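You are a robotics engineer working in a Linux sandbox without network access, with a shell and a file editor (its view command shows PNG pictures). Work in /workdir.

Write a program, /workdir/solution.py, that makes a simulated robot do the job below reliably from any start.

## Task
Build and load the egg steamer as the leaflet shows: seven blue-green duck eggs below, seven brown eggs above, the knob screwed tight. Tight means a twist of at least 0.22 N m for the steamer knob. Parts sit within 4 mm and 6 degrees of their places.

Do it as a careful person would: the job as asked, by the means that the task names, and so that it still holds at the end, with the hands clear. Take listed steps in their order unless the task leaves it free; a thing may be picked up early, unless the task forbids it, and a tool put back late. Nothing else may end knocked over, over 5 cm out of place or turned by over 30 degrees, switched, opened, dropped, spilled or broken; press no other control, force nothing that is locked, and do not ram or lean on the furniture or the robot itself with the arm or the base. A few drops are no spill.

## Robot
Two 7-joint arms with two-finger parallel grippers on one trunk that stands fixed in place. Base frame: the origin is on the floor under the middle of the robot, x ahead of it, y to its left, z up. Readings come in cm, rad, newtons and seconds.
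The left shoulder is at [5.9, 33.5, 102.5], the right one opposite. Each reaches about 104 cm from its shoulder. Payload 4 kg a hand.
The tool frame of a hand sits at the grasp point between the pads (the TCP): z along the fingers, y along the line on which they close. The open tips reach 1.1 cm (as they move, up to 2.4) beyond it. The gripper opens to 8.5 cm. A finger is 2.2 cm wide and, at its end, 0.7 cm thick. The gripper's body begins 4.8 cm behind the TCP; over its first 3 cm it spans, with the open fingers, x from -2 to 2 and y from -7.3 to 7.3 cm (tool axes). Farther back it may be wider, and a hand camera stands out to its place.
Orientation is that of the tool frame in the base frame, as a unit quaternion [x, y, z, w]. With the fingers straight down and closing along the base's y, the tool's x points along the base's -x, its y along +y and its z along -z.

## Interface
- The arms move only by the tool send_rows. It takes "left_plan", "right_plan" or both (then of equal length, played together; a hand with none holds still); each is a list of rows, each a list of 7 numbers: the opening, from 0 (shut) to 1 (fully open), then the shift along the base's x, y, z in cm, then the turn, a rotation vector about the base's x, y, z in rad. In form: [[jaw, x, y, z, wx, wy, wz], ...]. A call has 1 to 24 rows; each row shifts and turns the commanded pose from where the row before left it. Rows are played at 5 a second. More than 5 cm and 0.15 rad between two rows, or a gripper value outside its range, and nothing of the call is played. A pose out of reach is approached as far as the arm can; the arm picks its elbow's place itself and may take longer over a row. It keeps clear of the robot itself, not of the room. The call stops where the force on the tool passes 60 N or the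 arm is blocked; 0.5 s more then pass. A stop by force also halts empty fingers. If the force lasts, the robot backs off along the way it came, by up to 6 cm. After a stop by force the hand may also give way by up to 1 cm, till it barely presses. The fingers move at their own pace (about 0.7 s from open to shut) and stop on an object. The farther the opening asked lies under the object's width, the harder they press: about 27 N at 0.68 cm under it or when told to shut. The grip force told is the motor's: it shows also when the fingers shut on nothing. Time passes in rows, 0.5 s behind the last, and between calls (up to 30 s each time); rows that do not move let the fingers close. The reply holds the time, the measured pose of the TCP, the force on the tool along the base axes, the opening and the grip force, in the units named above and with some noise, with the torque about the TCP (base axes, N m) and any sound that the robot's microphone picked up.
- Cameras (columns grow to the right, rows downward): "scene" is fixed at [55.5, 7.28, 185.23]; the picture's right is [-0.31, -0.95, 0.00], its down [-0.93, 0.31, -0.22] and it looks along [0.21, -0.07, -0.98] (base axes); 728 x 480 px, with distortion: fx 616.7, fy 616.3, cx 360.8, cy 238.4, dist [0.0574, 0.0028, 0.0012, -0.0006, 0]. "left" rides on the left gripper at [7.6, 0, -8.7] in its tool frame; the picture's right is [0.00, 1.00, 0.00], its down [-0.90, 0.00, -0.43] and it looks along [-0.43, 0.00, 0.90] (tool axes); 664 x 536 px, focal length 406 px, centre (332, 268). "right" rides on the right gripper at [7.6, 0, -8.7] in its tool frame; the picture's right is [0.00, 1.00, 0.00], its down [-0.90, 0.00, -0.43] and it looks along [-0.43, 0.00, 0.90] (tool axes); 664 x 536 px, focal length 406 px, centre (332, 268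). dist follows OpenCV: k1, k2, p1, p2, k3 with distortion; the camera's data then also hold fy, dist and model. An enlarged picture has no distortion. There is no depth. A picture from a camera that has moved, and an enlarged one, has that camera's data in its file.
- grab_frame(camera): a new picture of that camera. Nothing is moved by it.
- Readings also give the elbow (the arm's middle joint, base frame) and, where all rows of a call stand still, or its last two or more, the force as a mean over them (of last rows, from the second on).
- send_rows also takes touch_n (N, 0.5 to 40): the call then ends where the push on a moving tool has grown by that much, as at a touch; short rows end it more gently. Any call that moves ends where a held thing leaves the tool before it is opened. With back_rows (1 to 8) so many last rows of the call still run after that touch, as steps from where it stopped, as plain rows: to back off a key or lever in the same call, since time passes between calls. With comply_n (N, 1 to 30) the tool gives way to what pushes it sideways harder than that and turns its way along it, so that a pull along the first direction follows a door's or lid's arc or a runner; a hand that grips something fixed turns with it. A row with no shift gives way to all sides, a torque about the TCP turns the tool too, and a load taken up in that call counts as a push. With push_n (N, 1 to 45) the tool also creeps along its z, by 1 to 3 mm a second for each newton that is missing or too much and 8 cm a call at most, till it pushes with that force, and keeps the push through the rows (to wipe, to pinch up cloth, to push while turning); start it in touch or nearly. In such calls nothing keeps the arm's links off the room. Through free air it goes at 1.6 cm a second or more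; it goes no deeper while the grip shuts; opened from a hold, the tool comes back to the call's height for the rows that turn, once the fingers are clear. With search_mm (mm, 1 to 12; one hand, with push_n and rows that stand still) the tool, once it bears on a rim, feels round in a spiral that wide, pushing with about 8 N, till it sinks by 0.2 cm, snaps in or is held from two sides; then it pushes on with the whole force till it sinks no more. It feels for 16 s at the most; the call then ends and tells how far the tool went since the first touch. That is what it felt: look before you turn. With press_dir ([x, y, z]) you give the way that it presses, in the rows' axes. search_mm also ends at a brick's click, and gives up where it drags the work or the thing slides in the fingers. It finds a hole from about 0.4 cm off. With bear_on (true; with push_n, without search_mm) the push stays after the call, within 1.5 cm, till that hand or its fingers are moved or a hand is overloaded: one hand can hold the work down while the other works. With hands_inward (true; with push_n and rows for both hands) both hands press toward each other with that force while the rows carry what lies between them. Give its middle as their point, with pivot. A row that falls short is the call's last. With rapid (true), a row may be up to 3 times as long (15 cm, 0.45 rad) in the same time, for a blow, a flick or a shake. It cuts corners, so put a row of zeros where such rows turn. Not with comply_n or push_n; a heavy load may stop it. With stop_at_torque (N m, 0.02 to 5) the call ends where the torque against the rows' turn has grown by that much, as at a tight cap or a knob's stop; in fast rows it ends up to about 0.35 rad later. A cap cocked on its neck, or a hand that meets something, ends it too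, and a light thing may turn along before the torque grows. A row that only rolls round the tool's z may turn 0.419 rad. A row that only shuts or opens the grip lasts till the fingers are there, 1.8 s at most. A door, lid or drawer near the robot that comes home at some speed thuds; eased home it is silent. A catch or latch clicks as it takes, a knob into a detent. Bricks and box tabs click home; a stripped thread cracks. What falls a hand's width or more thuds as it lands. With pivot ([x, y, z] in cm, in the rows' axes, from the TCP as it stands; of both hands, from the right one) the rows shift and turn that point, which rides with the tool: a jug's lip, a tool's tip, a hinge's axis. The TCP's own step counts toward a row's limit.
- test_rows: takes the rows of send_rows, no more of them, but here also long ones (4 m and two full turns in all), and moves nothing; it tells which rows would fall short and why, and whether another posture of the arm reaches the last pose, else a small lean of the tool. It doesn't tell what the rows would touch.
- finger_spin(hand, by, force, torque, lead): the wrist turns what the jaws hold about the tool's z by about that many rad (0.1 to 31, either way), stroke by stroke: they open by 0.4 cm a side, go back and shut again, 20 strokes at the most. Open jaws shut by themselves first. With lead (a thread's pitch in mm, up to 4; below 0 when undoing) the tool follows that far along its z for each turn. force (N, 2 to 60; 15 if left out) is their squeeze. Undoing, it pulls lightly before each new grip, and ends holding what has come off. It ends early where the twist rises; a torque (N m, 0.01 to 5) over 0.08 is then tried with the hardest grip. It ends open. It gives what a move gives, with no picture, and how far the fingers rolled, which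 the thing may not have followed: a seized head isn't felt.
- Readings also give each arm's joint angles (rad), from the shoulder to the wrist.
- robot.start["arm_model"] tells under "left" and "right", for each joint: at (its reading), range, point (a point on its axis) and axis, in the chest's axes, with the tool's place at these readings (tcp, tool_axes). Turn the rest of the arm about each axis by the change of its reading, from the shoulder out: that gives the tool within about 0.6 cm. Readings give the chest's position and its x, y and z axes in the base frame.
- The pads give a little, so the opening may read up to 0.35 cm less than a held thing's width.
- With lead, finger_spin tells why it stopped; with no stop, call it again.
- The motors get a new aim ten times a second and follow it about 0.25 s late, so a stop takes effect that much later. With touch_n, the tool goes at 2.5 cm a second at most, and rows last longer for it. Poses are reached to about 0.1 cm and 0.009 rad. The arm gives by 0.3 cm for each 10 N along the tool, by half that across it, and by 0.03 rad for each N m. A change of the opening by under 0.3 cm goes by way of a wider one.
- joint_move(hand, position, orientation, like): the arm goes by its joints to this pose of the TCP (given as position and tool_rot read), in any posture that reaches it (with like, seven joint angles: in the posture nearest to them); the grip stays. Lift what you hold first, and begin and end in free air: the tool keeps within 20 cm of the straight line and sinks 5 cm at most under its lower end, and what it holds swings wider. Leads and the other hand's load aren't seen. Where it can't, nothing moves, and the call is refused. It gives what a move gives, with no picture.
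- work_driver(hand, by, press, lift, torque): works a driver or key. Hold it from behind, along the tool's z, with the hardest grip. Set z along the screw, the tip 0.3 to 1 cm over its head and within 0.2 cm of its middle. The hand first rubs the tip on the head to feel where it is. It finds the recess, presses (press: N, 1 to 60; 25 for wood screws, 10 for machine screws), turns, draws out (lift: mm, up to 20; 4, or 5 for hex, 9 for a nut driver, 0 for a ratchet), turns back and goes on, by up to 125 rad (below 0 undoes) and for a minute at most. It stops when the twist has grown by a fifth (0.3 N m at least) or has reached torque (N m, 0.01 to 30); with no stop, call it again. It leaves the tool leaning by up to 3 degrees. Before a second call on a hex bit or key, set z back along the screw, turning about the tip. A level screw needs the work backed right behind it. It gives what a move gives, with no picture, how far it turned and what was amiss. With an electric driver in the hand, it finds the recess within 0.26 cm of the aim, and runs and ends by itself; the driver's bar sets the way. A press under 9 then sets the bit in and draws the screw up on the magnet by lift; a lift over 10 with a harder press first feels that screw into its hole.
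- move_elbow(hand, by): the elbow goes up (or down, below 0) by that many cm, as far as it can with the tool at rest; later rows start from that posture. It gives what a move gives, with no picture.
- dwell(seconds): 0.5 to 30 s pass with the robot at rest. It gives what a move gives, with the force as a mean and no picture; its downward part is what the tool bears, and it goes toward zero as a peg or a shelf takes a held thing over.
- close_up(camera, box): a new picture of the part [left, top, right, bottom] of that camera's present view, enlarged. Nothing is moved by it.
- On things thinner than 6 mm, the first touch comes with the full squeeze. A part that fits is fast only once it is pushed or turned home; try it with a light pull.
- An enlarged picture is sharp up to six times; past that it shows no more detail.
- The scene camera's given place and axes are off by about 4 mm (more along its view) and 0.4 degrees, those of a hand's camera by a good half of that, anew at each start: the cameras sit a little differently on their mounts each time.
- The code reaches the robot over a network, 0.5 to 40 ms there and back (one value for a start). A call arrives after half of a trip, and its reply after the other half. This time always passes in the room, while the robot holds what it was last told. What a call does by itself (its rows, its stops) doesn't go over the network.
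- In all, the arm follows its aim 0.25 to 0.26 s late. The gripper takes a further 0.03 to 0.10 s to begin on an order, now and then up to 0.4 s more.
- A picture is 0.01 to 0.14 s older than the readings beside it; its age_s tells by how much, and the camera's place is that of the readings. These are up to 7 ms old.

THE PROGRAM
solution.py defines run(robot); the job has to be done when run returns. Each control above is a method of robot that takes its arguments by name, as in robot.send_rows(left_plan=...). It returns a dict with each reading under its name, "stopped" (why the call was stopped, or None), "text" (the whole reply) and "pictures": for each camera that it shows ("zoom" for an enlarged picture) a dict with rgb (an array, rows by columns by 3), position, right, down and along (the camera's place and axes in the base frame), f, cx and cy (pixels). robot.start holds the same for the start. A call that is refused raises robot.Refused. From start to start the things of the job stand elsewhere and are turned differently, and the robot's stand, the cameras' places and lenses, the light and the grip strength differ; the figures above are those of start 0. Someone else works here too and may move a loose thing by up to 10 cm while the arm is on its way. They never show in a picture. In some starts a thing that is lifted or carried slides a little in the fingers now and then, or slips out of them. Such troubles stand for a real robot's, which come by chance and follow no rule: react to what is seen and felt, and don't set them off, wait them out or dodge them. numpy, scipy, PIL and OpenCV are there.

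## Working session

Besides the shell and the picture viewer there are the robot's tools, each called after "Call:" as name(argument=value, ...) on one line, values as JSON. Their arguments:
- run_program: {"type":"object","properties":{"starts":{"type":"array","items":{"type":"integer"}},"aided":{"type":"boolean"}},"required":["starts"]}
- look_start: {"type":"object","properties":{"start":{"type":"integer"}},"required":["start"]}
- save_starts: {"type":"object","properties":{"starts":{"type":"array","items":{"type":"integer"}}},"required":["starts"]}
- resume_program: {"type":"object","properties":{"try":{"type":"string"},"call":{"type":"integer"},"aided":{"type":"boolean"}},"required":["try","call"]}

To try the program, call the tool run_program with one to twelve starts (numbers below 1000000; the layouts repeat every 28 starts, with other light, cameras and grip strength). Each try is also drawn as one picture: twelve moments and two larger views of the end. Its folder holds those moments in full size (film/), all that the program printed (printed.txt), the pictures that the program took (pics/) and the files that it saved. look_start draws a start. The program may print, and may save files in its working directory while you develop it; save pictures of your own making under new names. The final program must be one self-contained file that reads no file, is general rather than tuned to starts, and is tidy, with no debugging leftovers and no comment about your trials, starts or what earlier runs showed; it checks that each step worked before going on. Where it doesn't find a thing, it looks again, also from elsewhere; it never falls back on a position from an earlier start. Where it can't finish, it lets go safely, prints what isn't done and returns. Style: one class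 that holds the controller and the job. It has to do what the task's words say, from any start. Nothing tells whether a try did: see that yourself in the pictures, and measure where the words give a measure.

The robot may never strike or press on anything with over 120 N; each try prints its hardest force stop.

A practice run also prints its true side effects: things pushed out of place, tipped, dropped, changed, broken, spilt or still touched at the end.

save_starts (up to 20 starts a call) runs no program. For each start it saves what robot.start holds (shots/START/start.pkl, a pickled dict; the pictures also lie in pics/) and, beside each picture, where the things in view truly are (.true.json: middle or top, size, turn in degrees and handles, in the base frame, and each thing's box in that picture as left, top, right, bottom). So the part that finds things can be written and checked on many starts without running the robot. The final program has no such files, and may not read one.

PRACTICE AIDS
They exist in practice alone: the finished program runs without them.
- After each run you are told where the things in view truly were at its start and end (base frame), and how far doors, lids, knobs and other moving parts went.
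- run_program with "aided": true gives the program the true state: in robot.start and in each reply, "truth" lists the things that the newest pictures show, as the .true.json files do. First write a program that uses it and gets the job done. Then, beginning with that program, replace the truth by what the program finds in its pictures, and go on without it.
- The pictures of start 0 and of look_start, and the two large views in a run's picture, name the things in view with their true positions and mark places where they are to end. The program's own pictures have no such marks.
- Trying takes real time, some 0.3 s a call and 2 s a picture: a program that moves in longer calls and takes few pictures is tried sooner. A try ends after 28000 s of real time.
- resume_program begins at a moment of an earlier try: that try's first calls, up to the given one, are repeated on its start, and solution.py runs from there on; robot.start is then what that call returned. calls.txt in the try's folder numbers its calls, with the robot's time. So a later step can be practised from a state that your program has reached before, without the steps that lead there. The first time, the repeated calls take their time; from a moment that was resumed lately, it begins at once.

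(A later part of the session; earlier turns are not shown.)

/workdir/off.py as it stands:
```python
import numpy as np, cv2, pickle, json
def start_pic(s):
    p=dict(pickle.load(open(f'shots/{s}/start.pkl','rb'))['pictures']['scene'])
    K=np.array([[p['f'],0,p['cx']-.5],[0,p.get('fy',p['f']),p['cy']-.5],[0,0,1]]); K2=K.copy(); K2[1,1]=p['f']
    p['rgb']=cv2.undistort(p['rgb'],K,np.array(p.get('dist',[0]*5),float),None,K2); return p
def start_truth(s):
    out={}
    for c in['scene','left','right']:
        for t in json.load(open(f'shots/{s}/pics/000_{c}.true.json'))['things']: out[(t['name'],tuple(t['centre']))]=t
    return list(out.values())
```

```bash
cd /workdir; cat src/e_looking.py src/z_dev.py
```

```text
    # ------------------------------------------------------------ looking

    def camera_at(self, hand, pose):
        """Place and axes of a hand's camera at a pose, with that hand's own blind spots."""
        width = grip_width(self.held) if self.held else self.jaw[hand]
        return carried(changed(self.cameras[hand], blockers=hand_balls(width)), pose)

    def look(self, balls=None):
        """A new view from the working hand: the whole of it, or the part that shows the balls."""
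        self.call('dwell', seconds=.5)
        expected = self.camera_at(self.hand, self.pose(self.hand))
        box = np.array([(0, 0), expected.size])
        if balls is not None:
            pixels = project(expected, balls[:, :3])
            margin = (balls[:, 3].max() + 3) * pixels_per_cm(expected, balls[:, :3].mean(0))
            part = np.clip([pixels.min(0) - margin, pixels.max(0) + margin], *box)
            box = part if np.ptp(part, axis=0).min() > 50 else box
        self.call('close_up', camera=self.hand, box=box.astype(int).flatten().tolist())
        view = make_view(self.state['pictures']['zoom'], expected.blockers)
        return remounted(view, self.mounts[self.hand])

    def past_others(self, view, thing):
        """The view with blind spots for all that may hide a part of this thing."""
        others = self.things() + ([in_room(self.held, self.pose(self.hand))] if self.held else [])
        balls = [balls_of(other) - [0, 0, 0, .25] for other in others
                 if other.kind not in ('foot', 'board', 'unknown')
                 and apart(other.middle, thing.middle) < 25
                 and np.linalg.norm(other.middle - thing.middle) > .01]
        return changed(view, blockers=np.vstack([view.blockers, *balls]))

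    def find(self, thing, view, span, spins=(0,), freedom=RESTING, least=.5):
        """A thing as the view shows it, near where it is expected."""
        found = locate(thing, self.past_others(view, thing), span, spins, freedom)
        if found.score < least:
            raise RuntimeError(f'the {thing.kind} is not where it was expected')
        return found

    def face(self, thing, distance, tilts, hands=SIDES, roll=0, earlier=None):
        """Brings a camera to where it sees a thing well, and well beside an earlier view."""
        options = []
        for hand, offset, tilt in product(hands, range(-60, 61, 20), tilts):
            azimuth = bearing(thing.middle - self.shoulder[hand]) + offset
            rotation = tool_frame(azimuth, tilt) @ spin(roll)
            camera = remounted(self.camera_at(hand, (np.zeros(3), rotation)), self.mounts[hand])
            pose = thing.middle - camera.eye - distance * camera.axes[:, 2], rotation
            gap = self.clearance([pose], hand_balls(self.jaw[hand])).min()
            effort = strain(self.shoulder[hand], pose)
            if gap > 1.5 and effort < 1:
                view = self.past_others(self.camera_at(hand, pose), thing)
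                seen = in_sight(view, outline(thing, view.eye)[:, :3]).mean()
                alike = view.axes[:, 2] @ unit(thing.middle - earlier.eye) if earlier else 0
                cost = (effort - 3 * seen + abs(offset) / 200 + abs(tilt - tilts[0]) / 60
                        + .5 * self.is_parked(hand) + 8 * max(alike - .75, 0))
                options.append(SimpleNamespace(cost=cost, hand=hand, pose=pose))
        self.go_to_best(options)

    def view_of(self, thing, *placing, **more):
        self.face(thing, *placing, **more)
        return self.look(balls_of(thing))

    def calibrate(self):
        """Finds how each camera sits on its mount, from its views of the plates."""
        plates = [thing for thing in self.loose if thing.kind == 'plate']
        for hand in SIDES:
            plate = min(plates, key=lambda thing: apart(thing.middle, self.shoulder[hand]))
            views = [self.view_of(plate, 30, tilts, [hand], roll)
                     for tilts, roll in (((35, 25), 45), ((58, 48), 0), ((35, 25), -45))]
            rough = locate(plate, views[1], 2.5, (-3, 0, 3))
            x = fit(lambda x: [(remounted(view, x[:6]), moved(rough, x[6:])) for view in views],
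                    np.r_[MOUNTING, RESTING], [.9, .6, .4, .25, .15, .1, .1])
            if min(agreement(remounted(view, x[:6]), moved(rough, x[6:]), .05)[0]
                   for view in views) < .65:
                raise RuntimeError('the plate moved while it was looked at')
            self.mounts[hand] += x[:6]
            vars(plate).update(vars(moved(rough, x[6:])))

    def overviews(self):
        """Lists of views of the table: first its two halves from high up, then nearer views."""
        halves = []
        for hand in sorted(SIDES, key=lambda hand: hand != self.hand):
            self.go_to_best([SimpleNamespace(cost=0, hand=hand, jaw=OPEN,
                                             pose=(LOOKOUT[hand], tool_frame(0, 40)))])
            halves.append(self.look())
        bare = [colour_masks(view, TABLE_HEIGHT)['table'] for view in halves]
        self.room = depth_in(np.any(bare, axis=0))
        for hand, side in SIDES.items():
            edge = np.max(side * MAP[self.room > 2][:, 1], initial=0) + 2
            self.bounds[hand] = max(self.bounds[hand], edge + OVERHANG)
        yield halves
        for spot in LOOK_SPOTS:
            self.face(resting('plate', spot), 42, (40, 30, 55))
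            yield [self.look()]

    def note(self, found):
        """Keeps the things found, unless a clearer sighting or the steamer is in the same place."""
        def same(a, b):
            if a.kind in FLAT or b.kind in FLAT:
                return a.kind == b.kind
            return apart(a.middle, b.middle) < min(a.radius, b.radius, 5)

        for thing in found:
            rivals = self.stack + [other for other in self.loose if other.score > thing.score]
            if not any(same(thing, rival) for rival in rivals):
                self.loose = [other for other in self.loose if not same(thing, other)] + [thing]

    def missing(self, kinds):
        """Those of the kinds of which fewer are known than the job still needs."""
        return [kind for kind in kinds if self.to_do().count(kind)
                > sum(thing.kind == kind for thing in self.loose)]

    def top_disc(self):
        return [part for part in self.stack if part.kind in ('foot', 'plate')][-1]

    def shift_steamer(self, shift):
        for part in self.stack:
            part.middle = part.middle + shift * [1, 1, 0]

    def find_steamer(self, views):
        """Finds the foot, or the plate that covers it; tells whether it showed."""
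        disc, sightings = self.top_disc() if self.stack else resting('foot', (0, 0)), []
        for view in views:
            places = ([locate(disc, self.past_others(view, disc), 11, range(-24, 25, 6))]
                      if self.stack else find_discs(view, disc))
            sightings += [changed(place, view=view) for place in places
                          if place.score > .55 and is_framed(view, place)]
        if not sightings:
            return False
        found = max(sightings, key=lambda place: place.score + np.mean(
            [agreement(view, place, .15) for view in views]))
        self.stack = self.stack or [disc, resting('rod', disc.middle)]
        self.shift_steamer(found.middle - disc.middle)
        disc.frame = found.frame
        if disc is self.stack[-1] and len(disc.eggs) < 7:
            self.count_eggs(disc, [sighting.view for sighting in sightings])
        return True

    def count_eggs(self, plate, views):
        """Takes from the views which holes of the top plate hold an egg."""
        kind = 'duck egg' if plate is self.stack[3] else 'hen egg'
        plate.eggs = dict.fromkeys(range(7), kind)
        scores = np.mean([[locate(egg, self.past_others(view, egg), .4, freedom=IN_HAND).score
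                           for egg in eggs_of(plate)] for view in views], axis=0)
        plate.eggs = {index: kind for index in range(7) if scores[index] > .5}

    def find_large_things(self, view):
        """Notes the loose plates, the trays, the board and the eggs that a view shows."""
        loaded = [balls_of(egg) for part in self.stack for egg in eggs_of(part)]
        view = changed(view, blockers=np.vstack([view.blockers, *loaded]))
        self.note(find_plates(view))
        masks = colour_masks(view, SPECK_HEIGHT)
        for kind in ('red tray', 'blue tray'):
            self.note(find_flat(view, kind, masks[kind]))
        trays = [thing for thing in self.loose if 'tray' in thing.kind]
        brown = colour_masks(view, TABLE_HEIGHT + FLAT['board'][2])['brown']
        for tray in trays:
            brown &= ~covered(outline(tray, view.eye))
        self.note(find_flat(view, 'board', brown))
        masks = colour_masks(view, TABLE_HEIGHT + 3.6)
        for kind, colour in EGG_COLOUR.items():
            self.note(egg for egg in find_eggs(view, kind, masks[colour], trays)
                      if not self.stack or apart(egg.middle, self.stack[0].middle) > 11)

    def find_small_parts(self, views):
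        """Looks closely at the specks in the views, one by one, till no small part is missing."""
        table, tried = map_at(TABLE_HEIGHT)[self.room > 2], []
        while self.missing(SMALL_PARTS) and len(tried) < 10:
            specks = [resting('unknown', point) for view in views
                      for point in find_specks(view, table, self.things())]
            fresh = [speck for speck in specks
                     if all(apart(speck.middle, other.middle) > 2 for other in tried)]
            if not fresh:
                return
            speck = min(fresh, key=lambda speck: apart(speck.middle, LOOK_SPOTS[0]) > 40)
            known, self.loose, parts = self.loose, self.loose + specks, []
            with suppress(RuntimeError):
                parts = self.read_part(speck)
            self.loose = known + parts
            tried += [] if parts else [speck]

    def read_part(self, speck):
        """The small part that two close views show at a speck, as a list of one or none."""
        known = [thing for thing in self.loose if thing.kind in SMALL_PARTS]

        def close_view(thing, earlier=None):
            view = self.view_of(thing, 23, (65, 50, 35), earlier=earlier)
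            return reduce(wiped, known, self.past_others(view, thing))

        first = close_view(speck)
        readings = readings_of(first, speck.middle, self.missing(SMALL_PARTS))[:5]
        if not readings:
            return []
        between = changed(speck, middle=(speck.middle + readings[0].middle) / 2)
        views = first, close_view(between, first)
        parts = [triangulated(part, views) for part in readings]
        parts = [part for part in parts if part.score > .48 and part.middle[2] > TABLE_HEIGHT + .6
                 and all(gaps(balls_of(part), other).min() > -.3 for other in known)]
        return parts and [best_of(parts)]

    def survey(self, kinds):
        """Finds the steamer and the things of these kinds anew, looking on till none is missing."""
        steamer_seen, self.loose = False, []
        for views in self.overviews():
            steamer_seen = steamer_seen or self.find_steamer(views)
            for view in views:
                self.find_large_things(view)
            if set(self.missing(kinds)) & set(SMALL_PARTS):
                self.find_small_parts(views[::-1])
            if steamer_seen and not self.missing(kinds):
                return
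        raise RuntimeError('not found: ' + ', '.join(self.missing(kinds) or ['the steamer']))



# ======== development only ========
import pickle, time, os
np.set_printoptions(precision=2, suppress=True, linewidth=200)
_log = None
def log(*a):
    global _log
    _log = _log or open('log.txt', 'w')
    print(*a, file=_log, flush=True)
def wrapm(name, after=None, before=None):
    f = getattr(EggSteamer, name)
    def g(self, *a, **k):
        if before: before(self, *a, **k)
        r = f(self, *a, **k)
        if after: after(self, r, *a, **k)
        return r
    setattr(EggSteamer, name, g)
def lean(t): return round(float(np.degrees(np.arccos(min(1, abs(t.frame[2, 2]))))), 1)
def _call(self, r, control, **k):
    self.n = getattr(self, 'n', 0) + 1
    s, h = self.state, self.hand
    if control == 'dwell' and k['seconds'] == .5:
        d = np.linalg.norm(self.pose(h)[0] - self._p[0]), np.degrees(np.linalg.norm(turn_between(self.pose(h)[1], self._p[1])))
        if d[0] > .03 or d[1] > .08: log(f'  settled {d[0]:.2f} cm {d[1]:.2f} deg')
        return
    if control in ('close_up', 'grab_frame'): log(f"  t={s['t']} {control} {k.get('camera')}"); return
    extra = {a: b for a, b in k.items() if not a.endswith('_plan') and a not in ('position', 'orientation', 'like')}
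    n = len(k.get(h + '_plan', []))
    notes = [(l[:40] if 'touch_n' in k else l[:400]) for l in s['text'].split('\n') if not l.startswith(('t:', 'left_', 'right_', 'chest', 'truth', 'left joints', 'right joints'))]
    log(f"  t={s['t']} {control[:5]} {h[0]} n={n} {np.array(s[h+'_position'])} {tool_angles(self.pose(h)[1]).round()} F{s[h+'_wrist_force']} T{s[h+'_wrist_torque']} w{s[h+'_gripper_width']} g{s[h+'_grip_force']} q{np.round(s[h+'_joint angles'],1)} e{np.round(s[h+'_elbow'])}", extra or '', notes or '')
wrapm('call', _call, lambda self, *a, **k: setattr(self, '_p', self.pose(self.hand)))
def _look(self, view, balls=None):
    self.nv = getattr(self, 'nv', 0) + 1
    if SAVE_VIEWS:
        pickle.dump(dict(view=changed(view, rgb=view.rgb.astype('u1'), shade=None, fields={}), loose=self.loose, stack=self.stack, held=self.held, pose=self.pose(self.hand), balls=balls, t=self.state['t']), open(f'v{self.nv:03d}.pkl', 'wb'))
    log(f'  view {self.nv}')
wrapm('look', _look)
def show_truth(self, names=('',)):
    for t in self.state.get('truth') or []:
        if any(n in t['name'] for n in names): log('    T', t['name'], t['centre'], 'yaw', t['yaw'], 'tilt', t['tilt'])
_locate = locate
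def locate(*a, **k):
    global LAST
    LAST = _locate(*a, **k); return LAST
def _find(self, found, thing, view, span, *a, **k):
    log(f'    find {thing.kind} score {found.score:.2f} at {found.middle} d {found.middle - thing.middle} turn {np.degrees(turn_between(thing.frame, found.frame))}')
wrapm('find', _find)
def _survey(self, r, kinds):
    log('survey', self.bounds, self.mounts)
    for t in self.stack + self.loose: log(f'    S {t.kind} {t.middle} yaw {bearing(t.frame[:, 2 if is_lying(t) else 0]):.0f} lean {lean(t)} score {t.score:.2f}')
wrapm('survey', _survey)
_readings = readings_of
def readings_of(view, point, kinds):
    r = _readings(view, point, kinds)
    log('    speck', point, [(p.kind, lean(p), round(float(p.middle[2]), 1), round(float(p.score), 2)) for p in sorted(r, key=lambda p: -p.score)[:4]])
    return r
_tri = triangulated
def triangulated(part, views):
    r = _tri(part, views); log(f'      tri {part.kind} {lean(part)} {part.score:.2f} -> {r.middle} lean {lean(r)} score {r.score:.2f}'); return r
wrapm('read_part', lambda self, r, s: log('    read', s.middle, [(p.kind, p.middle, lean(p), round(float(p.score), 2)) for p in r]))
wrapm('resistance', lambda self, r, k: log(f'    resist {r:.3f}'))
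wrapm('travel', lambda self, r, goal: r or log('    NO WAY', self.hand, goal[0], tool_angles(goal[1])))
SAVE_VIEWS = True
def _review(self, r, view):
    log(f'    hold {self.held.kind} {self._h0.middle} score {LAST.score:.2f} -> d {self.held.middle - self._h0.middle} turn {np.degrees(turn_between(self._h0.frame, self.held.frame))}')
wrapm('review_hold', _review, lambda self, view: setattr(self, '_h0', self.held))
def _best(self, o, options):
    if hasattr(o, 'hold'): log(f"    grasp {o.thing.kind} {o.hand} cost {o.cost:.2f} jaw {o.jaw:.1f} hold {o.hold.middle} tilt {np.degrees(np.arccos(-o.hold.frame[2,2])):.0f} of {sum(p.cost < np.inf for p in options)}")
    if hasattr(o, 'offset'): log(f"    offset {o.offset} cost {o.cost:.2f}")
wrapm('go_to_best', _best)
def _step(self, *a):
    k = len(STEPS) - len(self.to_do())
    log(f"STEP {self.to_do()[0]} {k} t={self.state['t']} wall={time.time() - T0:.0f} call={self.robot.count}")
    light = lambda v: changed(v, rgb=None, shade=None, fields={})
    d = dict(vars(self), robot=self.robot.count, state={a: b for a, b in self.state.items() if a not in ('pictures', 'truth')}, cameras={n: light(v) for n, v in self.cameras.items()})
    pickle.dump(d, open(f'state_{k}_{self.robot.count}.pkl', 'wb'))
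    self._kind = self.to_do()[0]
    if k >= STOP_AT_STEP: raise SystemExit
class Counting:
    def __init__(self, robot, count=0): self._r, self.count, self.start, self.Refused = robot, count, robot.start, robot.Refused
    def __getattr__(self, name):
        def f(**k):
            self.count += 1
            return getattr(self._r, name)(**k)
        return f
RESUME = None
STOP_AT_STEP = 99
def run(robot):
    if RESUME:
        import base64, zlib
        job = EggSteamer.__new__(EggSteamer); vars(job).update(pickle.loads(zlib.decompress(base64.b64decode(RESUME))))
        job.robot = Counting(robot, job.robot); job.state.update(robot.start)
    else: job = EggSteamer(Counting(robot))
    show_truth(job)
    try: job.do_job()
    except SystemExit: print('stopped for development')
    log('END')
    if 'truth' in robot.start:
        job.call('grab_frame', camera='scene'); show_truth(job)
def _after(self, r, *a):
    if 'truth' in self.robot.start and self.to_do()[:1] != (self._kind,):
        self.call('grab_frame', camera='scene'); show_truth(self)
for _n in ('thread', 'load_egg', 'start_knob', 'tighten_knob'): wrapm(_n, _after, _step)
def _safe(self):
    import traceback, sys
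    log('TROUBLE', traceback.format_exc().strip().split('\n')[-1], 'last fit', LAST.kind, LAST.middle, round(float(LAST.score), 2), [f.name for f in traceback.extract_tb(sys.exc_info()[2]) if f.name != 'g'])
    if STOP_AT_TROUBLE: raise SystemExit
wrapm('make_safe', None, _safe)
T0 = time.time()
STOP_AT_TROUBLE = False
```

```bash
cd /workdir; cat src/f_job.py
```

```text
    # ------------------------------------------------------------ handling

    def grasps(self, thing, hands, tilts, depths, margin=.05):
        """Ways to grip a thing with its axis at one of these tilts to the fingers."""
        options = []
        spares = (.9,) if thing.kind in EGG_IN_TRAY else (1.6, .9)
        for hand, tilt, depth, spare in product(hands, tilts, depths, spares):
            if is_lying(thing):
                hold = gripped(thing, tilt, min(depth, thing.radius - .15))
                ends = [thing, flipped(thing)] if thing.kind in TUBES else [thing]
                ways = [(end, -UP) for end in ends]
            else:
                hold = gripped(thing, tilt, depth)
                natural = bearing(thing.middle - self.shoulder[hand])
                ways = [(thing, heading(natural + offset)) for offset in range(-72, 73, 12)]
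            for seen_as, forward in ways:
                pose = holding_pose(hold, thing.middle, forward, seen_as.frame[:, 2])
                poses = [backed(pose, back) for back in (0, 1.5, 3.5, HOVER)] + [raised(pose, 4)]
                jaw = grip_width(thing) + spare
                cost = (self.rating(hand, poses, jaw, thing, margin) + .3 * tilts.index(tilt)
                        - 1.5 * depth - .5 * spare + .2 * self.is_parked(hand))
                options.append(SimpleNamespace(
                    cost=cost, hand=hand, jaw=jaw, pose=backed(pose, HOVER), thing=thing,
                    seen_as=seen_as, hold=hold, forward=forward))
        return options

    def approach(self, pose, thing):
        """Slides the open fingers round a thing."""
        self.move(backed(pose, HOVER - 1.5), pose, step=.5, touch_n=4)
        if np.linalg.norm(self.pose(self.hand)[0] - pose[0]) > .4:
            raise RuntimeError(f'the fingers met something on their way to the {thing.kind}')

    def pick(self, options):
        """Takes up a thing by the best of these grasps, after a last look at it."""
        grasp = self.go_to_best(options)
        view = self.look(balls_of(grasp.thing))
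        least = .4 if is_lying(grasp.thing) else .5
        thing = self.find(grasp.seen_as, view, 1.2, (0, -4, 4), least=least)
        pose = holding_pose(grasp.hold, thing.middle, grasp.forward, thing.frame[:, 2])
        self.approach(pose, thing)
        self.grip(grip_width(thing) - GRIPS[thing.kind].squeeze)
        self.loose = [other for other in self.loose if other is not grasp.thing]
        self.held, self.source = in_tool(thing, self.pose(self.hand)), pose
        self.held.middle[1] = 0
        self.check_hold()
        self.move(raised(pose, 3), step=1.5)

    def in_hand(self):
        return in_room(self.held, self.pose(self.hand))

    def review_hold(self, view):
        """Takes from a view how the held thing really sits in the fingers."""
        thing = self.in_hand()
        found = locate(thing, self.past_others(view, thing), .5, freedom=IN_HAND)
        if found.score > .55:
            self.held = in_tool(found, self.pose(self.hand))

    def lower(self, height, step, **guard):
        """Lowers the held thing's bottom to that height; tells whether it touched before."""
        pose = self.aim[self.hand]
        drop = bottom(in_room(self.held, pose)) - height
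        return drop > 0 and self.move(raised(pose, -drop), step=step, **guard)

    def draw_back(self, jaw):
        self.grip(jaw)
        pose = self.aim[self.hand]
        self.move(backed(pose, 3), raised(backed(pose, HOVER), 1.5), step=2.5)

    def let_go(self, spare):
        """Opens the fingers by spare, draws back and returns the thing as it was left."""
        thing, self.held = self.in_hand(), None
        self.draw_back(grip_width(thing) + spare)
        return thing

    def put_down(self, places):
        """Sets the held thing down at the best of the places: pairs of a cost and a tool pose."""
        jaw = grip_width(self.held) + .9
        pose = self.go_to_best([
            SimpleNamespace(cost=cost + self.rating(self.hand, [pose], jaw, margin=-.1),
                            hand=self.hand, pose=raised(pose, 3))
            for cost, pose in sorted(places, key=lambda place: place[0])[:60]]).pose
        self.move(raised(pose, -2.5), raised(pose, -3.1), step=.3, touch_n=3)
        self.loose.append(self.let_go(.9))

    def free_places(self):
        """Places on the open table for the held thing, from which it is easy to take again."""
        thing, shoulder, places = in_room(self.held, self.source), self.shoulder[self.hand], []
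        height = TABLE_HEIGHT + (thing.radius if is_lying(thing) else thing.height / 2)
        spots, room = map_at(height)[::10, ::10].reshape(-1, 3), self.room[::10, ::10].flatten()
        for other in self.things():
            room = np.minimum(room, gaps(np.c_[spots, np.zeros(len(spots))], other))
        holds = self.held, gripped(thing, GRIPS[thing.kind].tilts[0], 1)
        for (spot, space), offset in product(zip(spots[room > 3.5], room[room > 3.5]),
                                             (0, -40, 40, -80, 80)):
            way = heading(bearing(spot - shoulder) + offset)
            poses = [holding_pose(hold, spot, *((-UP, way) if is_lying(thing) else (way, UP)))
                     for hold in holds]
            effort = max(strain(shoulder, pose) for pose in poses)
            if effort < .8:
                cost = 2 * effort + apart(spot, thing.middle) / 30 - min(space, 7) / 2
                places.append((cost, poses[0]))
        return places

    # ------------------------------------------------------------ the job

    def lift_off_rod(self):
        rise = top(self.stack[1]) + 2 - bottom(self.in_hand())
        self.move(raised(self.aim[self.hand], max(rise, 0)), step=1)

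    def start_on_rod(self, seat, depth, turns):
        """Gets the held part's bore over the rod's tip and that deep onto it."""
        rod, jaw = self.stack[1], grip_width(self.held)
        over = (rod.height + self.held.height) / 2
        for _ in range(3):
            tip = along(rod, over)
            options = []
            for offset in turns:
                forward = heading(bearing(tip - self.shoulder[self.hand]) + offset)
                pose = holding_pose(self.held, tip, forward)
                way = [raised(pose, z) for z in np.linspace(1.2, seat - top(rod), 8)]
                beside = pose[0] + 1.2 * UP - (self.held.radius + 6) * forward, pose[1]
                options.append(SimpleNamespace(
                    cost=self.rating(self.hand, way, jaw + 1.4, rod) + abs(offset - turns[0]) / 60,
                    hand=self.hand, pose=beside, forward=forward))
            forward = self.go_to_best(options).forward
            self.review_hold(self.look(balls_of(self.in_hand())))
            view = self.look(balls_of(rod)[-6:])
            self.shift_steamer(self.find(rod, view, 1.3, least=.45).middle - rod.middle)
            pose = holding_pose(self.held, along(rod, over), forward)
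            self.move(raised(pose, 1.1), raised(pose, .6), step=2.5)
            for _ in range(2):
                if self.lower(top(rod) - depth - 1.2, .3, touch_n=2.5):
                    self.call('send_rows', **self.plan([self.aim[self.hand]] * 3), push_n=4,
                              search_mm=3, press_dir=[0, 0, -1])
                    self.aim[self.hand] = self.pose(self.hand)
                if bottom(self.in_hand()) < top(rod) - depth:
                    return
            self.lift_off_rod()
        raise RuntimeError(f'the {self.held.kind} does not go onto the rod')

    def seat_height(self):
        """The height of the top of what is on the rod."""
        return TABLE_HEIGHT + FOOT_FLOOR + sum(part.height for part in self.stack[2:])

    def take_part(self, kind):
        """Picks a part up ready for the rod; one that is hemmed in goes to a free spot first."""
        part = max((thing for thing in self.loose if thing.kind == kind),
                   key=lambda thing: thing.middle[1])
        grip = GRIPS[kind]
        options = self.grasps(part, SIDES, grip.tilts, grip.depths, margin=.35)
        if min(option.cost for option in options) == np.inf:
            tilts = (90, 75, 60) if is_lying(part) else (30, 15, 0, 52, 68)
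            self.pick(self.grasps(part, SIDES, tilts, (1.1, .7)))
            self.put_down(self.free_places())
            options = self.grasps(self.loose[-1], SIDES, grip.tilts, grip.depths)
        self.pick(options)

    def thread(self, kind):
        """Slides a spacer, plate or sleeve down the rod onto what is there."""
        seat = self.seat_height()
        self.take_part(kind)
        self.start_on_rod(seat, 2, (0, -15, 15, -30, 30))
        for _ in range(5):
            if not self.lower(seat + .45, .8, touch_n=7, comply_n=1.2):
                break
        for _ in range(3):
            self.lower(seat - .6, .15, touch_n=3.5)
            if bottom(self.in_hand()) < seat + .25:
                break
        if abs(bottom(self.in_hand()) - seat) > .45:
            raise RuntimeError(f'the {kind} does not reach its seat')
        part = self.let_go(1.4)
        middle = *self.stack[1].middle[:2], seat + part.height / 2
        self.stack.append(make_thing(kind, middle, spin(bearing(part.frame[:, 0]))))

    def review_plate(self, plate, view, least=.5):
        """Takes from a view where a plate on the rod is and how it is turned."""
        found = self.find(plate, view, .8, range(-24, 25, 3), ROCKING, least)
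        self.shift_steamer(found.middle - plate.middle)
        plate.frame = found.frame

    def load_egg(self, kind):
        """Stands an egg in the near hole of the top plate and turns the next hole near with it."""
        plate, lower_plate = self.top_disc(), self.stack[3]
        eggs = [thing for thing in self.loose if thing.kind == kind]
        if not plate.eggs:
            plate.loader = 'left' if eggs[0].middle[1] > plate.middle[1] else 'right'
        hand, last = plate.loader, len(plate.eggs) == 6
        if last and plate is not lower_plate:
            near = min(eggs_of(lower_plate), key=lambda egg: apart(egg.middle, self.shoulder[hand]))
            self.face(near, 26, (78, 70), [hand])
            self.review_plate(lower_plate, self.look(balls_of(lower_plate)), .3)
        depths = GRIPS[kind].depths[-1:] if last else GRIPS[kind].depths
        self.pick([grasp for egg in eggs
                   for grasp in self.grasps(egg, [hand], GRIPS[kind].tilts, depths)])

        home = bearing(plate.middle - self.shoulder[hand]) - 10 * SIDES[hand]

        def inward(index):
            return bearing(plate.middle - hole(plate, index))

        def seated(offset):
            egg = egg_in(plate, index, kind)
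            return holding_pose(self.held, egg.middle, heading(inward(index) + offset),
                                egg.frame[:, 2])

        index = min(set(range(7)) - set(plate.eggs), key=lambda k: abs(wrap(inward(k) - home)))
        options = []
        for offset in range(-25, 26, 5):
            pose = seated(offset)
            way = [pose, backed(pose, 2), raised(pose, 3)]
            cost = self.rating(hand, way, grip_width(self.held) + .5)
            options.append(SimpleNamespace(
                cost=cost + abs(offset + 15 * SIDES[hand]) / 100, hand=hand, offset=offset,
                pose=(pose[0] + 6.5 * UP - 5 * heading(inward(index)), pose[1])))
        offset = self.go_to_best(options).offset
        view = self.look()
        self.review_plate(plate, view)
        self.review_hold(view)
        pose = seated(offset)
        self.move(raised(pose, 5.5), raised(pose, 3), step=2.5)
        if self.move(raised(pose, .45), step=.5, touch_n=4):
            raise RuntimeError(f'the {kind} does not go into its hole')
        if not last:
            angle = wrap(home - inward(index)) + SIDES[hand] * HOLE_ANGLE
        else:
            angle = wrap(bearing(lower_plate.frame[:, 0]) - bearing(plate.frame[:, 0]), HOLE_ANGLE)
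        if abs(angle) > 1:
            angles = [*np.linspace(0, angle + HOLE_PLAY * np.sign(angle), 9)[1:], angle]
            if self.move(*[swung(raised(pose, .45), plate.middle, a) for a in angles],
                         step=2, touch_n=7):
                angle = wrap(bearing(plate.middle - self.in_hand().middle) - inward(index))
            plate.frame = spin(angle) @ plate.frame
        self.lower(bottom(egg_in(plate, index, kind)) - .05, .15, touch_n=3)
        self.let_go(.5)
        egg = egg_in(plate, index, kind)
        self.find(egg, self.look(balls_of(egg)), .4, freedom=IN_HAND)
        plate.eggs[index] = kind

    def start_knob(self):
        """Sets the knob on the rod and gives it a first twist to catch the thread."""
        self.take_part('knob')
        self.start_on_rod(self.seat_height(), .38, (35, 20, 0))
        middle = self.in_hand().middle
        self.stack.append(make_thing('knob', middle))
        pose, self.held = self.aim[self.hand], None
        angle = bearing(middle - self.shoulder[self.hand]) - 35 - tool_angles(pose[1])[0]
        self.move(*[swung(pose, middle, a) for a in np.linspace(0, angle, 9)[1:]], step=2,
                  stop_at_torque=RUNNING_TORQUE)
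        self.draw_back(grip_width(self.stack[-1]) + 1.4)

    def tighten_knob(self):
        """Runs the knob down stroke by stroke, and tightens it with a slow, firm one."""
        knob, width = self.stack[-1], grip_width(self.stack[-1])
        seated = self.seat_height() - knob.height / 2
        hold = gripped(knob, 50, 1.9)
        hold.middle += .5 * hold.frame[:, 2]

        def pose_at(hand, angle):
            return holding_pose(hold, knob.middle,
                                heading(bearing(knob.middle - self.shoulder[hand]) + angle))

        def angle_now():
            return (tool_angles(self.aim[hand][1])[0]
                    - bearing(knob.middle - self.shoulder[hand]))

        def turn_to(angle, **options):
            return self.move(*[pose_at(hand, a) for a in np.linspace(angle_now(), angle, 13)[1:]],
                             **options)

        def regrip(angle, jaw):
            self.grip(width + .9)
            self.aim[hand] = self.pose(hand)
            turn_to(angle)
            self.grip(jaw)
            if abs(self.state[hand + '_gripper_width'] - width) > .35:
                raise RuntimeError('the knob is not properly in the fingers')

        def cinch():
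            """Turns on by small steps in the hardest grip; tells whether the knob is tight."""
            regrip(20, 0)
            twists = [0, 0]
            while angle_now() > -25 and min(twists[-2:]) < 1.5 * TIGHT_TORQUE:
                turn_to(angle_now() - 3)
                twists.append(self.resistance(knob))
            return sorted(twists)[-2] > 1.35 * TIGHT_TORQUE

        hand = self.go_to_best([
            SimpleNamespace(cost=self.rating(hand, [pose_at(hand, 20)], width + .9, knob),
                            hand=hand, jaw=width + 1.4, pose=backed(pose_at(hand, 0), HOVER))
            for hand in SIDES]).hand
        found = self.find(knob, self.look(balls_of(knob)), 1.3)
        self.shift_steamer(found.middle - knob.middle)
        self.approach(pose_at(hand, 0), knob)
        reach = max([20] + [angle for angle in range(25, 56, 5)
                            if strain(self.shoulder[hand], pose_at(hand, angle)) < .8])
        for _ in range(3200 // (2 * reach)):
            regrip(reach, width - .55)
            firm = turn_to(-reach, stop_at_torque=RUNNING_TORQUE)
            drop = THREAD_PITCH * (reach - angle_now()) / 360
            knob.middle[2] = max(knob.middle[2] - drop, seated)
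            if knob.middle[2] <= seated + .4 * firm and cinch() and cinch():
                self.draw_back(width + 1.4)
                self.find(knob, self.look(), .8)
                self.tight = True
                return
        raise RuntimeError('the knob does not get tight')

    def resistance(self, knob):
        """The torque about its axis (N m) with which the knob resists being turned further."""
        lever = (self.pose(self.hand)[0] - knob.middle) / 100
        return (self.state[self.hand + '_wrist_torque'][2]
                + np.cross(lever, self.state[self.hand + '_wrist_force'])[2])

    def make_safe(self):
        """After a step has failed: sets down what is still held and lifts the hand clear."""
        hand = self.hand
        self.aim[hand] = self.pose(hand)
        if self.held and self.state[hand + '_gripper_width'] > grip_width(self.held) - .35:
            if apart(self.in_hand().middle, self.stack[1].middle) < 1.5:
                self.lift_off_rod()
            elif apart(self.aim[hand][0], self.source[0]) > 1:
                self.move(raised(self.aim[hand], 4), step=1.5)
            self.put_down([(-9, self.source)] + self.free_places() * (self.held.radius < 2))
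        self.held = None
        self.grip(self.state[hand + '_gripper_width'] + .8)
        self.move(backed(self.aim[hand], 4), step=1.5)

    def to_do(self):
        return STEPS[sum(1 + len(part.eggs) for part in self.stack[2:]) + self.tight:]

    def do_step(self):
        """Does the next step of the job, after a new look at the table where that is due."""
        if self.held:
            self.make_safe()
        if not self.calibrated:
            self.survey(['plate'])
            self.calibrate()
            self.calibrated = True
        if not self.surveyed:
            self.survey(GRIPS)
            self.surveyed = True
        kind = self.to_do()[0]
        if kind in EGG_IN_TRAY:
            return self.load_egg(kind)
        self.park(self.hand)
        if kind == 'knob':
            self.start_knob()
        elif kind == 'tightening':
            self.tighten_knob()
        else:
            self.thread(kind)

    def do_job(self):
        """Works through the steps, tries each up to four times, and ends with the hands clear."""
        troubles, setbacks = (RuntimeError, ValueError, self.robot.Refused), []
        while self.to_do() and setbacks.count(len(self.to_do())) < 4:
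            try:
                self.do_step()
            except troubles as trouble:
                print(f'Setback: {trouble}.')
                setbacks.append(len(self.to_do()))
                self.surveyed = False
                with suppress(*troubles):
                    self.make_safe()
        for hand in (self.hand, *SIDES):
            with suppress(*troubles):
                self.park(hand)
        print('Not done: ' + ', '.join(self.to_do()) if self.to_do() else 'The steamer is built.')


def run(robot):
    EggSteamer(robot).do_job()
```

```bash
cd /workdir; ls runs | tail -12; ls runs/036_start203 | head -150 | tr '\n' ' '; ./tr 036_start203 10 0 | head -40; cat lib.py; cat tmp/t_v.py; cat tmp/x_faults.py; cat tmp/t_drift.py
```

```text
035_start206
035_start207
035_start208
036_start197
036_start200
036_start203
036_start204
036_start205
036_start206
036_start207
036_start208
036_start209
calls.txt film.png log.txt printed.txt solution.py state_0_126.pkl v001.pkl v002.pkl v003.pkl v004.pkl v005.pkl v006.pkl v007.pkl v008.pkl v009.pkl v010.pkl v011.pkl v012.pkl v013.pkl v014.pkl v015.pkl v016.pkl v017.pkl v018.pkl v019.pkl v020.pkl v021.pkl v022.pkl v023.pkl v024.pkl v025.pkl v026.pkl v027.pkl v028.pkl v029.pkl v030.pkl v031.pkl v032.pkl v033.pkl v034.pkl v035.pkl v036.pkl v037.pkl v038.pkl v039.pkl v040.pkl v041.pkl v042.pkl v043.pkl v044.pkl v045.pkl v046.pkl v047.pkl v048.pkl v049.pkl v050.pkl v051.pkl v052.pkl v053.pkl v054.pkl v055.pkl v056.pkl v057.pkl v058.pkl v059.pkl v060.pkl v061.pkl v062.pkl v063.pkl v064.pkl v065.pkl v066.pkl v067.pkl v068.pkl v069.pkl v070.pkl v071.pkl v072.pkl v073.pkl v074.pkl v075.pkl v076.pkl v077.pkl v078.pkl v079.pkl v080.pkl v081.pkl v082.pkl v083.pkl v084.pkl v085.pkl v086.pkl v087.pkl v088.pkl v089.pkl v090.pkl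 v091.pkl v092.pkl v093.pkl v094.pkl v095.pkl v096.pkl v097.pkl v098.pkl v099.pkl v100.pkl v101.pkl v102.pkl v103.pkl v104.pkl v105.pkl v106.pkl v107.pkl v108.pkl v109.pkl v110.pkl v111.pkl v112.pkl  t=324.4 r n=15 [ 78.11 -19.67 76.45] [-13. 52. -0.] F[0.4, -0.2, -0.4] T[0.03, -0.02, -0.01] w3.46 q[ 0.8 1.2 0.7 1.6 -0.2 -0.2 -0.7] e[ 34. -6. 118.] touch_n: 4 
 t=325.6 r n=1 [ 78.11 -19.66 76.44] [-13. 52. -0.] F[0.5, -0.5, 0.5] T[-0.01, 0.02, -0.01] w1.86 q[ 0.8 1.2 0.7 1.6 -0.2 -0.2 -0.7] e[ 34. -6. 118.] 
 t=327.1 r n=5 [ 78.11 -19.62 79.49] [-13. 52. -0.] F[1.0, -0.2, -0.9] T[-0.01, 0.03, 0.0] w1.86 q[ 0.8 1.1 0.7 1.6 -0.2 -0.1 -0.7] e[ 33. -7. 121.] 
 t=330.7 r n=9 [67.37 -7.13 95.93] [23. 52. -0.] F[0.0, -0.1, -0.1] T[-0.04, 0.03, 0.0] w1.86 q[ 0.5 0.5 0.2 1.9 0.4 -0.2 -0.5] e[ 25. -23. 138.] 
 settled 0.04 cm 0.00 deg
 view 23
 hold short spacer [-0.25 0. 1.97] score 0.73 -> d [-0.01 -0.05 0.09] turn [ 0.18 -0.47 0.23]
 view 24
 find rod score 0.79 at [75.03 -3.86 83.13] d [ 0.02 -0.03 0. ] turn [0. 0. 0.]
 t=335.5 r n=6 [73.73 -4.42 95.42] [24. 53. -1.] F[-0.4, -0.3, -0.3] T[0.01, 0.02, 0.0] w1.09 q[ 0.5 0.7 0.1 1.7 0.5 -0.1 -0.5] e[ 30. -22. 136.] [heard: thud, STOP 6 d thing left the tool; the commanded pose is now the measured o
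TROUBLE RuntimeError: the short spacer is not properly in the fingers last fit rod [75.03 -3.86 83.13] 0.79 [do_job, do_step, thread, start_on_rod, move, check_hold]
--
 speck [102.75 -3.25 77.15] []
 read [102.75 -3.25 77.15] []
 t=666.1 r n=3 [95.99 -6.12 83.83] [17. 65. -0.] F[0.2, 0.4, 0.0] T[0.03, 0.03, 0.01] w8.45 q[ 0.2 1.3 -0.2 0.9 -0.3 -0.2 0.5] e[ 46. -26. 115.] 
 settled 0.09 cm 0.16 deg
 view 51
 speck [105.75 -3.25 77.15] []
 read [105.75 -3.25 77.15] []
 t=673.0 r n=12 [ 67.83 -4.6 103.78] [25. 40. -0.] F[0.6, -0.4, 0.1] T[0.0, 0.0, -0.01] w8.45 q[ 0.7 0.5 0.3 1.5 -0.4 0.5 0.3] e[ 22. -22. 139.] 
 settled 0.03 cm 0.18 deg
 view 52
TROUBLE RuntimeError: not found: short spacer last fit hen egg [58.95 3.1 76.17] 0.37 [do_job, do_step, survey]
--
 speck [106. -3.25 77.15] []
 read [106. -3.25 77.15] []
 t=1026.5 r n=12 [ 67.91 -4.62 103.86] [25. 40. -0.] F[-1.0, 0.1, 0.9] T[0.05, -0.02, 0.01] w8.45 q[ 0.7 0.5 0.4 1.5 -0.4 0.5 0.3] e[ 22. -21. 140.] 
 settled 0.07 cm 0.28 deg
 view 82
 t=1037.6 r n=9 [ 65.46 -18.85 84. ] [14. 65. -0.] F[-0.5, 0.1, -0.6] T[0.01, 0.01, -0.01] w8.45 q[ 0.1 0.9 -0.1 2.2 -0. -1.1 0.1] e[ 39. -29. 128.] 
 settled 0.11 cm 0.00 deg
 view 83
 speck [ 75.25 -16.5 77.15] []
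 read [ 75.25 -16.5 77.15] []
TROUBLE RuntimeError: not found: short spacer last fit short spacer [ 73.99 -12.86 75.24] 0.2 [do_job, do_step, survey]
--
 view 110
 t=1407.0 r n=9 [57.97 0.08 83.86] [56. 65. -0.] F[0.1, 0.2, -0.2] T[-0.01, -0.04, 0.0] w8.45 q[-0. 1. -0.4 2.1 0.7 -0.8 0.2] e[ 41. -34. 126.] 
 settled 0.05 cm 0.28 deg
 view 111
import glob,os,pickle,json,time
_here=os.path.dirname(os.path.abspath(__file__))
open(_here+'/tmp/all.py','w').write(''.join(open(_f).read() for _f in sorted(glob.glob(_here+'/src/[a-w]_*.py')))); exec(compile(open(_here+'/tmp/all.py').read(),_here+'/tmp/all.py','exec'))
np.set_printoptions(precision=2,suppress=True,linewidth=170)
from off import start_pic,start_truth
def load_pic(f):
    j=json.load(open(f[:-4]+'.json')); j['rgb']=cv2.imread(f)[...,::-1].copy(); return j
def overlay(view,things,scale=2,text=True):
    im=cv2.resize(np.clip(view.rgb,0,255).astype('u1')[...,::-1],None,fx=scale,fy=scale,interpolation=cv2.INTER_CUBIC)
    for t in things:
        _,px,_,seen=traced(view,t)
        for p,s in zip(px,seen):
            if s: cv2.circle(im,tuple(np.clip((p+.5)*scale*8-4,-1e5,1e5).astype(int).tolist()),8,(255,0,255),-1,cv2.LINE_AA,3)
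        if text: cv2.putText(im,f'{t.kind[:5]} {t.score:.2f}',tuple(np.clip(project(view,t.middle)*scale,-1e5,1e5).astype(int).tolist()),0,.4,(0,255,255),1,cv2.LINE_AA)
    return im
def load_view(run,n):
    d=pickle.load(open(f'runs/{run}/v{n:03d}.pkl','rb')); v=d['view']; v.rgb=v.rgb.astype('f4'); v.shade=cv2.GaussianBlur(np.log(v.rgb+25),(0,0),.8); v.heeded=np.ones(v.rgb.shape[:2],'u1'); return SimpleNamespace(**d)
def sheet(ims,cols,out='tmp/m1.png',w=620):
    ims=[cv2.resize(i,None,fx=min(w/i.shape[1],w*.81/i.shape[0]),fy=min(w/i.shape[1],w*.81/i.shape[0]),interpolation=cv2.INTER_AREA) for i in ims]
    h=max(i.shape[0] for i in ims); M=np.zeros((h*((len(ims)+cols-1)//cols),w*cols,3),'u1')
    for k,i in enumerate(ims): M[k//cols*h:k//cols*h+i.shape[0],k%cols*w:k%cols*w+i.shape[1]]=i
    cv2.imwrite(out,M)
from lib import *
import sys
ims=[]
for a in sys.argv[2:]:
    run,ns=a.split(':')
    for n in ns.split(','):
        d=load_view(run,int(n)); ims.append(overlay(d.view,[t for t in d.loose+d.stack+([in_room(d.held,d.pose)] if d.held else []) if t.kind!='unknown'],1,False))
sheet(ims,int(sys.argv[1]))


# ---- development: made-up faults, to exercise the recovery
_rng, _done = None, set()
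def _rand(self):
    global _rng
    _rng = _rng or np.random.default_rng(int(abs(np.sum(self.robot.start['left_wrist_force']) * 1e3 + self.robot.start['left_position'][0] * 1e4)))
    return _rng.random()
def _resurvey(self):
    k = len(self.to_do())
    if self.surveyed and ('s', k) not in _done:
        _done.add(('s', k))
        if _rand(self) < P_SURVEY:
            log('FAULT resurvey', len(STEPS) - k); self.surveyed = False
wrapm('do_step', None, _resurvey)
def _drop(self, r, options):
    k = len(self.to_do())
    if ('d', k) not in _done:
        _done.add(('d', k))
        if _rand(self) < (P_EGG if 'egg' in self.held.kind else P_DROP):
            log('FAULT drop', self.held.kind)
            w = grip_width(self.held); self.grip(w + .7); self.grip(w - .8); self.check_hold()
wrapm('pick', _drop)
wrapm('count_eggs', lambda self, r, plate, view: log('    count', self._n, '->', len(plate.eggs)), lambda self, plate, view: setattr(self, '_n', len(plate.eggs)))
P_SURVEY, P_DROP, P_EGG = .4, .6, .08
from lib import *
import re,sys
pat=re.compile(r't=(\S+) send_ (l|r) n=(\d+) \[(.*?)\] \[(.*?)\] F\[(.*?)\] T\[(.*?)\] w(\S+)')
def strokes(run):
    t=open(f'runs/{run}/log.txt').read()
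    out=[]
    for part in t.split('STEP tightening')[1:]:
        m=re.search(r'find knob score \S+ at \[(.*?)\]',part)
        if not m: continue
        k=np.array(m[1].split(),float); knob=make_thing('knob',k); hold=gripped(knob,50,1.9); hold.middle+=.5*hold.frame[:,2]
        rows=[]
        for l in part.split('\n'):
            if 'TROUBLE' in l or 'resist' in l: break
            m=pat.search(l)
            if m:
                p=np.array(m[4].split(),float); a=np.array(m[5].split(),float)
                rows.append(SimpleNamespace(t=float(m[1]),n=int(m[3]),p=p,a=a[0],F=np.array(eval(m[6])),w=float(m[8]),e=p-holding_pose(hold,k,heading(a[0]))[0],stroke='stop_at_torque' in l,stop='stopped' in l,l=l))
        out.append([rows[i-2:i+3] for i,r in enumerate(rows) if r.stroke and i+3<=len(rows)])
    return out
if __name__=='__main__':
  for run in sys.argv[1:]:
    for S in strokes(run)[:1]:
        print(run)
        for s in S:
            f=lambda v:'%5.2f %5.2f'%tuple(v[:2]); g=lambda v:'%5.1f %5.1f'%tuple(v[:2])
            print('swing',f(s[0].e),'| shut',f(s[1].e),'F',g(s[1].F),'%.1fs'%(s[1].t-s[0].t),'| end',f(s[2].e),'F',g(s[2].F),'| open',f(s[3].e),'%.1fs'%(s[3].t-s[2].t),'STOP'*s[2].stop)
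```

```bash
cd /workdir; cat runs/036_start203/printed.txt | tail -12 | cut -c1-600; ./py tmp/t_v.py 3 036_start203:25,26,27,28,29,30; grep -n "view \|speck\|^TROUBLE" runs/036_start203/log.txt | sed -n 25,75p | cut -c1-120 | paste - - | head -40
```

```text
Setback: the short spacer is not properly in the fingers.
Setback: not found: short spacer.
Setback: not found: short spacer.
Setback: not found: short spacer.
Not done: short spacer, plate, duck egg, duck egg, duck egg, duck egg, duck egg, duck egg, duck egg, long spacer, plate, hen egg, hen egg, hen egg, hen egg, hen egg, hen egg, hen egg, sleeve, knob, tightening
174:  view 20	211:  view 21
224:  view 22	232:  view 23
235:  view 24	238:TROUBLE RuntimeError: the short spacer is not properly in the fingers last fit rod [75.03 -3.86 83.13] 0.79 ['do_job
244:  view 25	248:  view 26
254:  view 27	255:    speck [54.   -5.25 77.15] [('knob', 0.0, 75.4, 0.78), ('knob', 25.0, 76.1, 0.69), ('sleeve', 90.0, 75.4, 0.45), 
263:  view 28	277:  view 29
278:    speck [61.    1.   77.15] [('long spacer', 0.0, 77.1, 0.83), ('sleeve', 0.0, 76.5, 0.79), ('short spacer', 90.0,	284:  view 30
293:  view 31	294:    speck [ 64.25 -20.25  77.15] [('sleeve', 0.0, 76.5, 0.86), ('short spacer', 25.0, 75.7, 0.48), ('short spacer', 
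299:  view 32	310:  view 33
311:    speck [ 58.25 -14.75  77.15] []	321:  view 34
325:  view 35	329:  view 36
333:  view 37	337:  view 38
341:  view 39	342:    speck [99.   -0.25 77.15] [('short spacer', 25.0, 75.7, 0.49), ('short spacer', 90.0, 75.2, 0.35)]
347:  view 40	354:  view 41
355:    speck [101.75  -0.75  77.15] []	360:  view 42
361:    speck [97.5   1.75 77.15] []	366:  view 43
367:    speck [97.   -1.75 77.15] []	372:  view 44
373:    speck [100.5    1.75  77.15] [('short spacer', 25.0, 75.7, 0.44)]	377:  view 45
383:  view 46	384:    speck [100.25  -2.75  77.15] []
389:  view 47	390:    speck [104.25  -1.25  77.15] []
395:  view 48	396:    speck [103.25   1.25  77.15] [('short spacer', 25.0, 75.7, 0.55), ('short spacer', 90.0, 75.2, 0.44), ('short sp
401:  view 49	409:  view 50
410:    speck [102.75  -3.25  77.15] []	415:  view 51
416:    speck [105.75  -3.25  77.15] []	421:  view 52
422:TROUBLE RuntimeError: not found: short spacer last fit hen egg [58.95  3.1  76.17] 0.37 ['do_job', 'do_step', 'surve	428:  view 53
433:  view 54	
```

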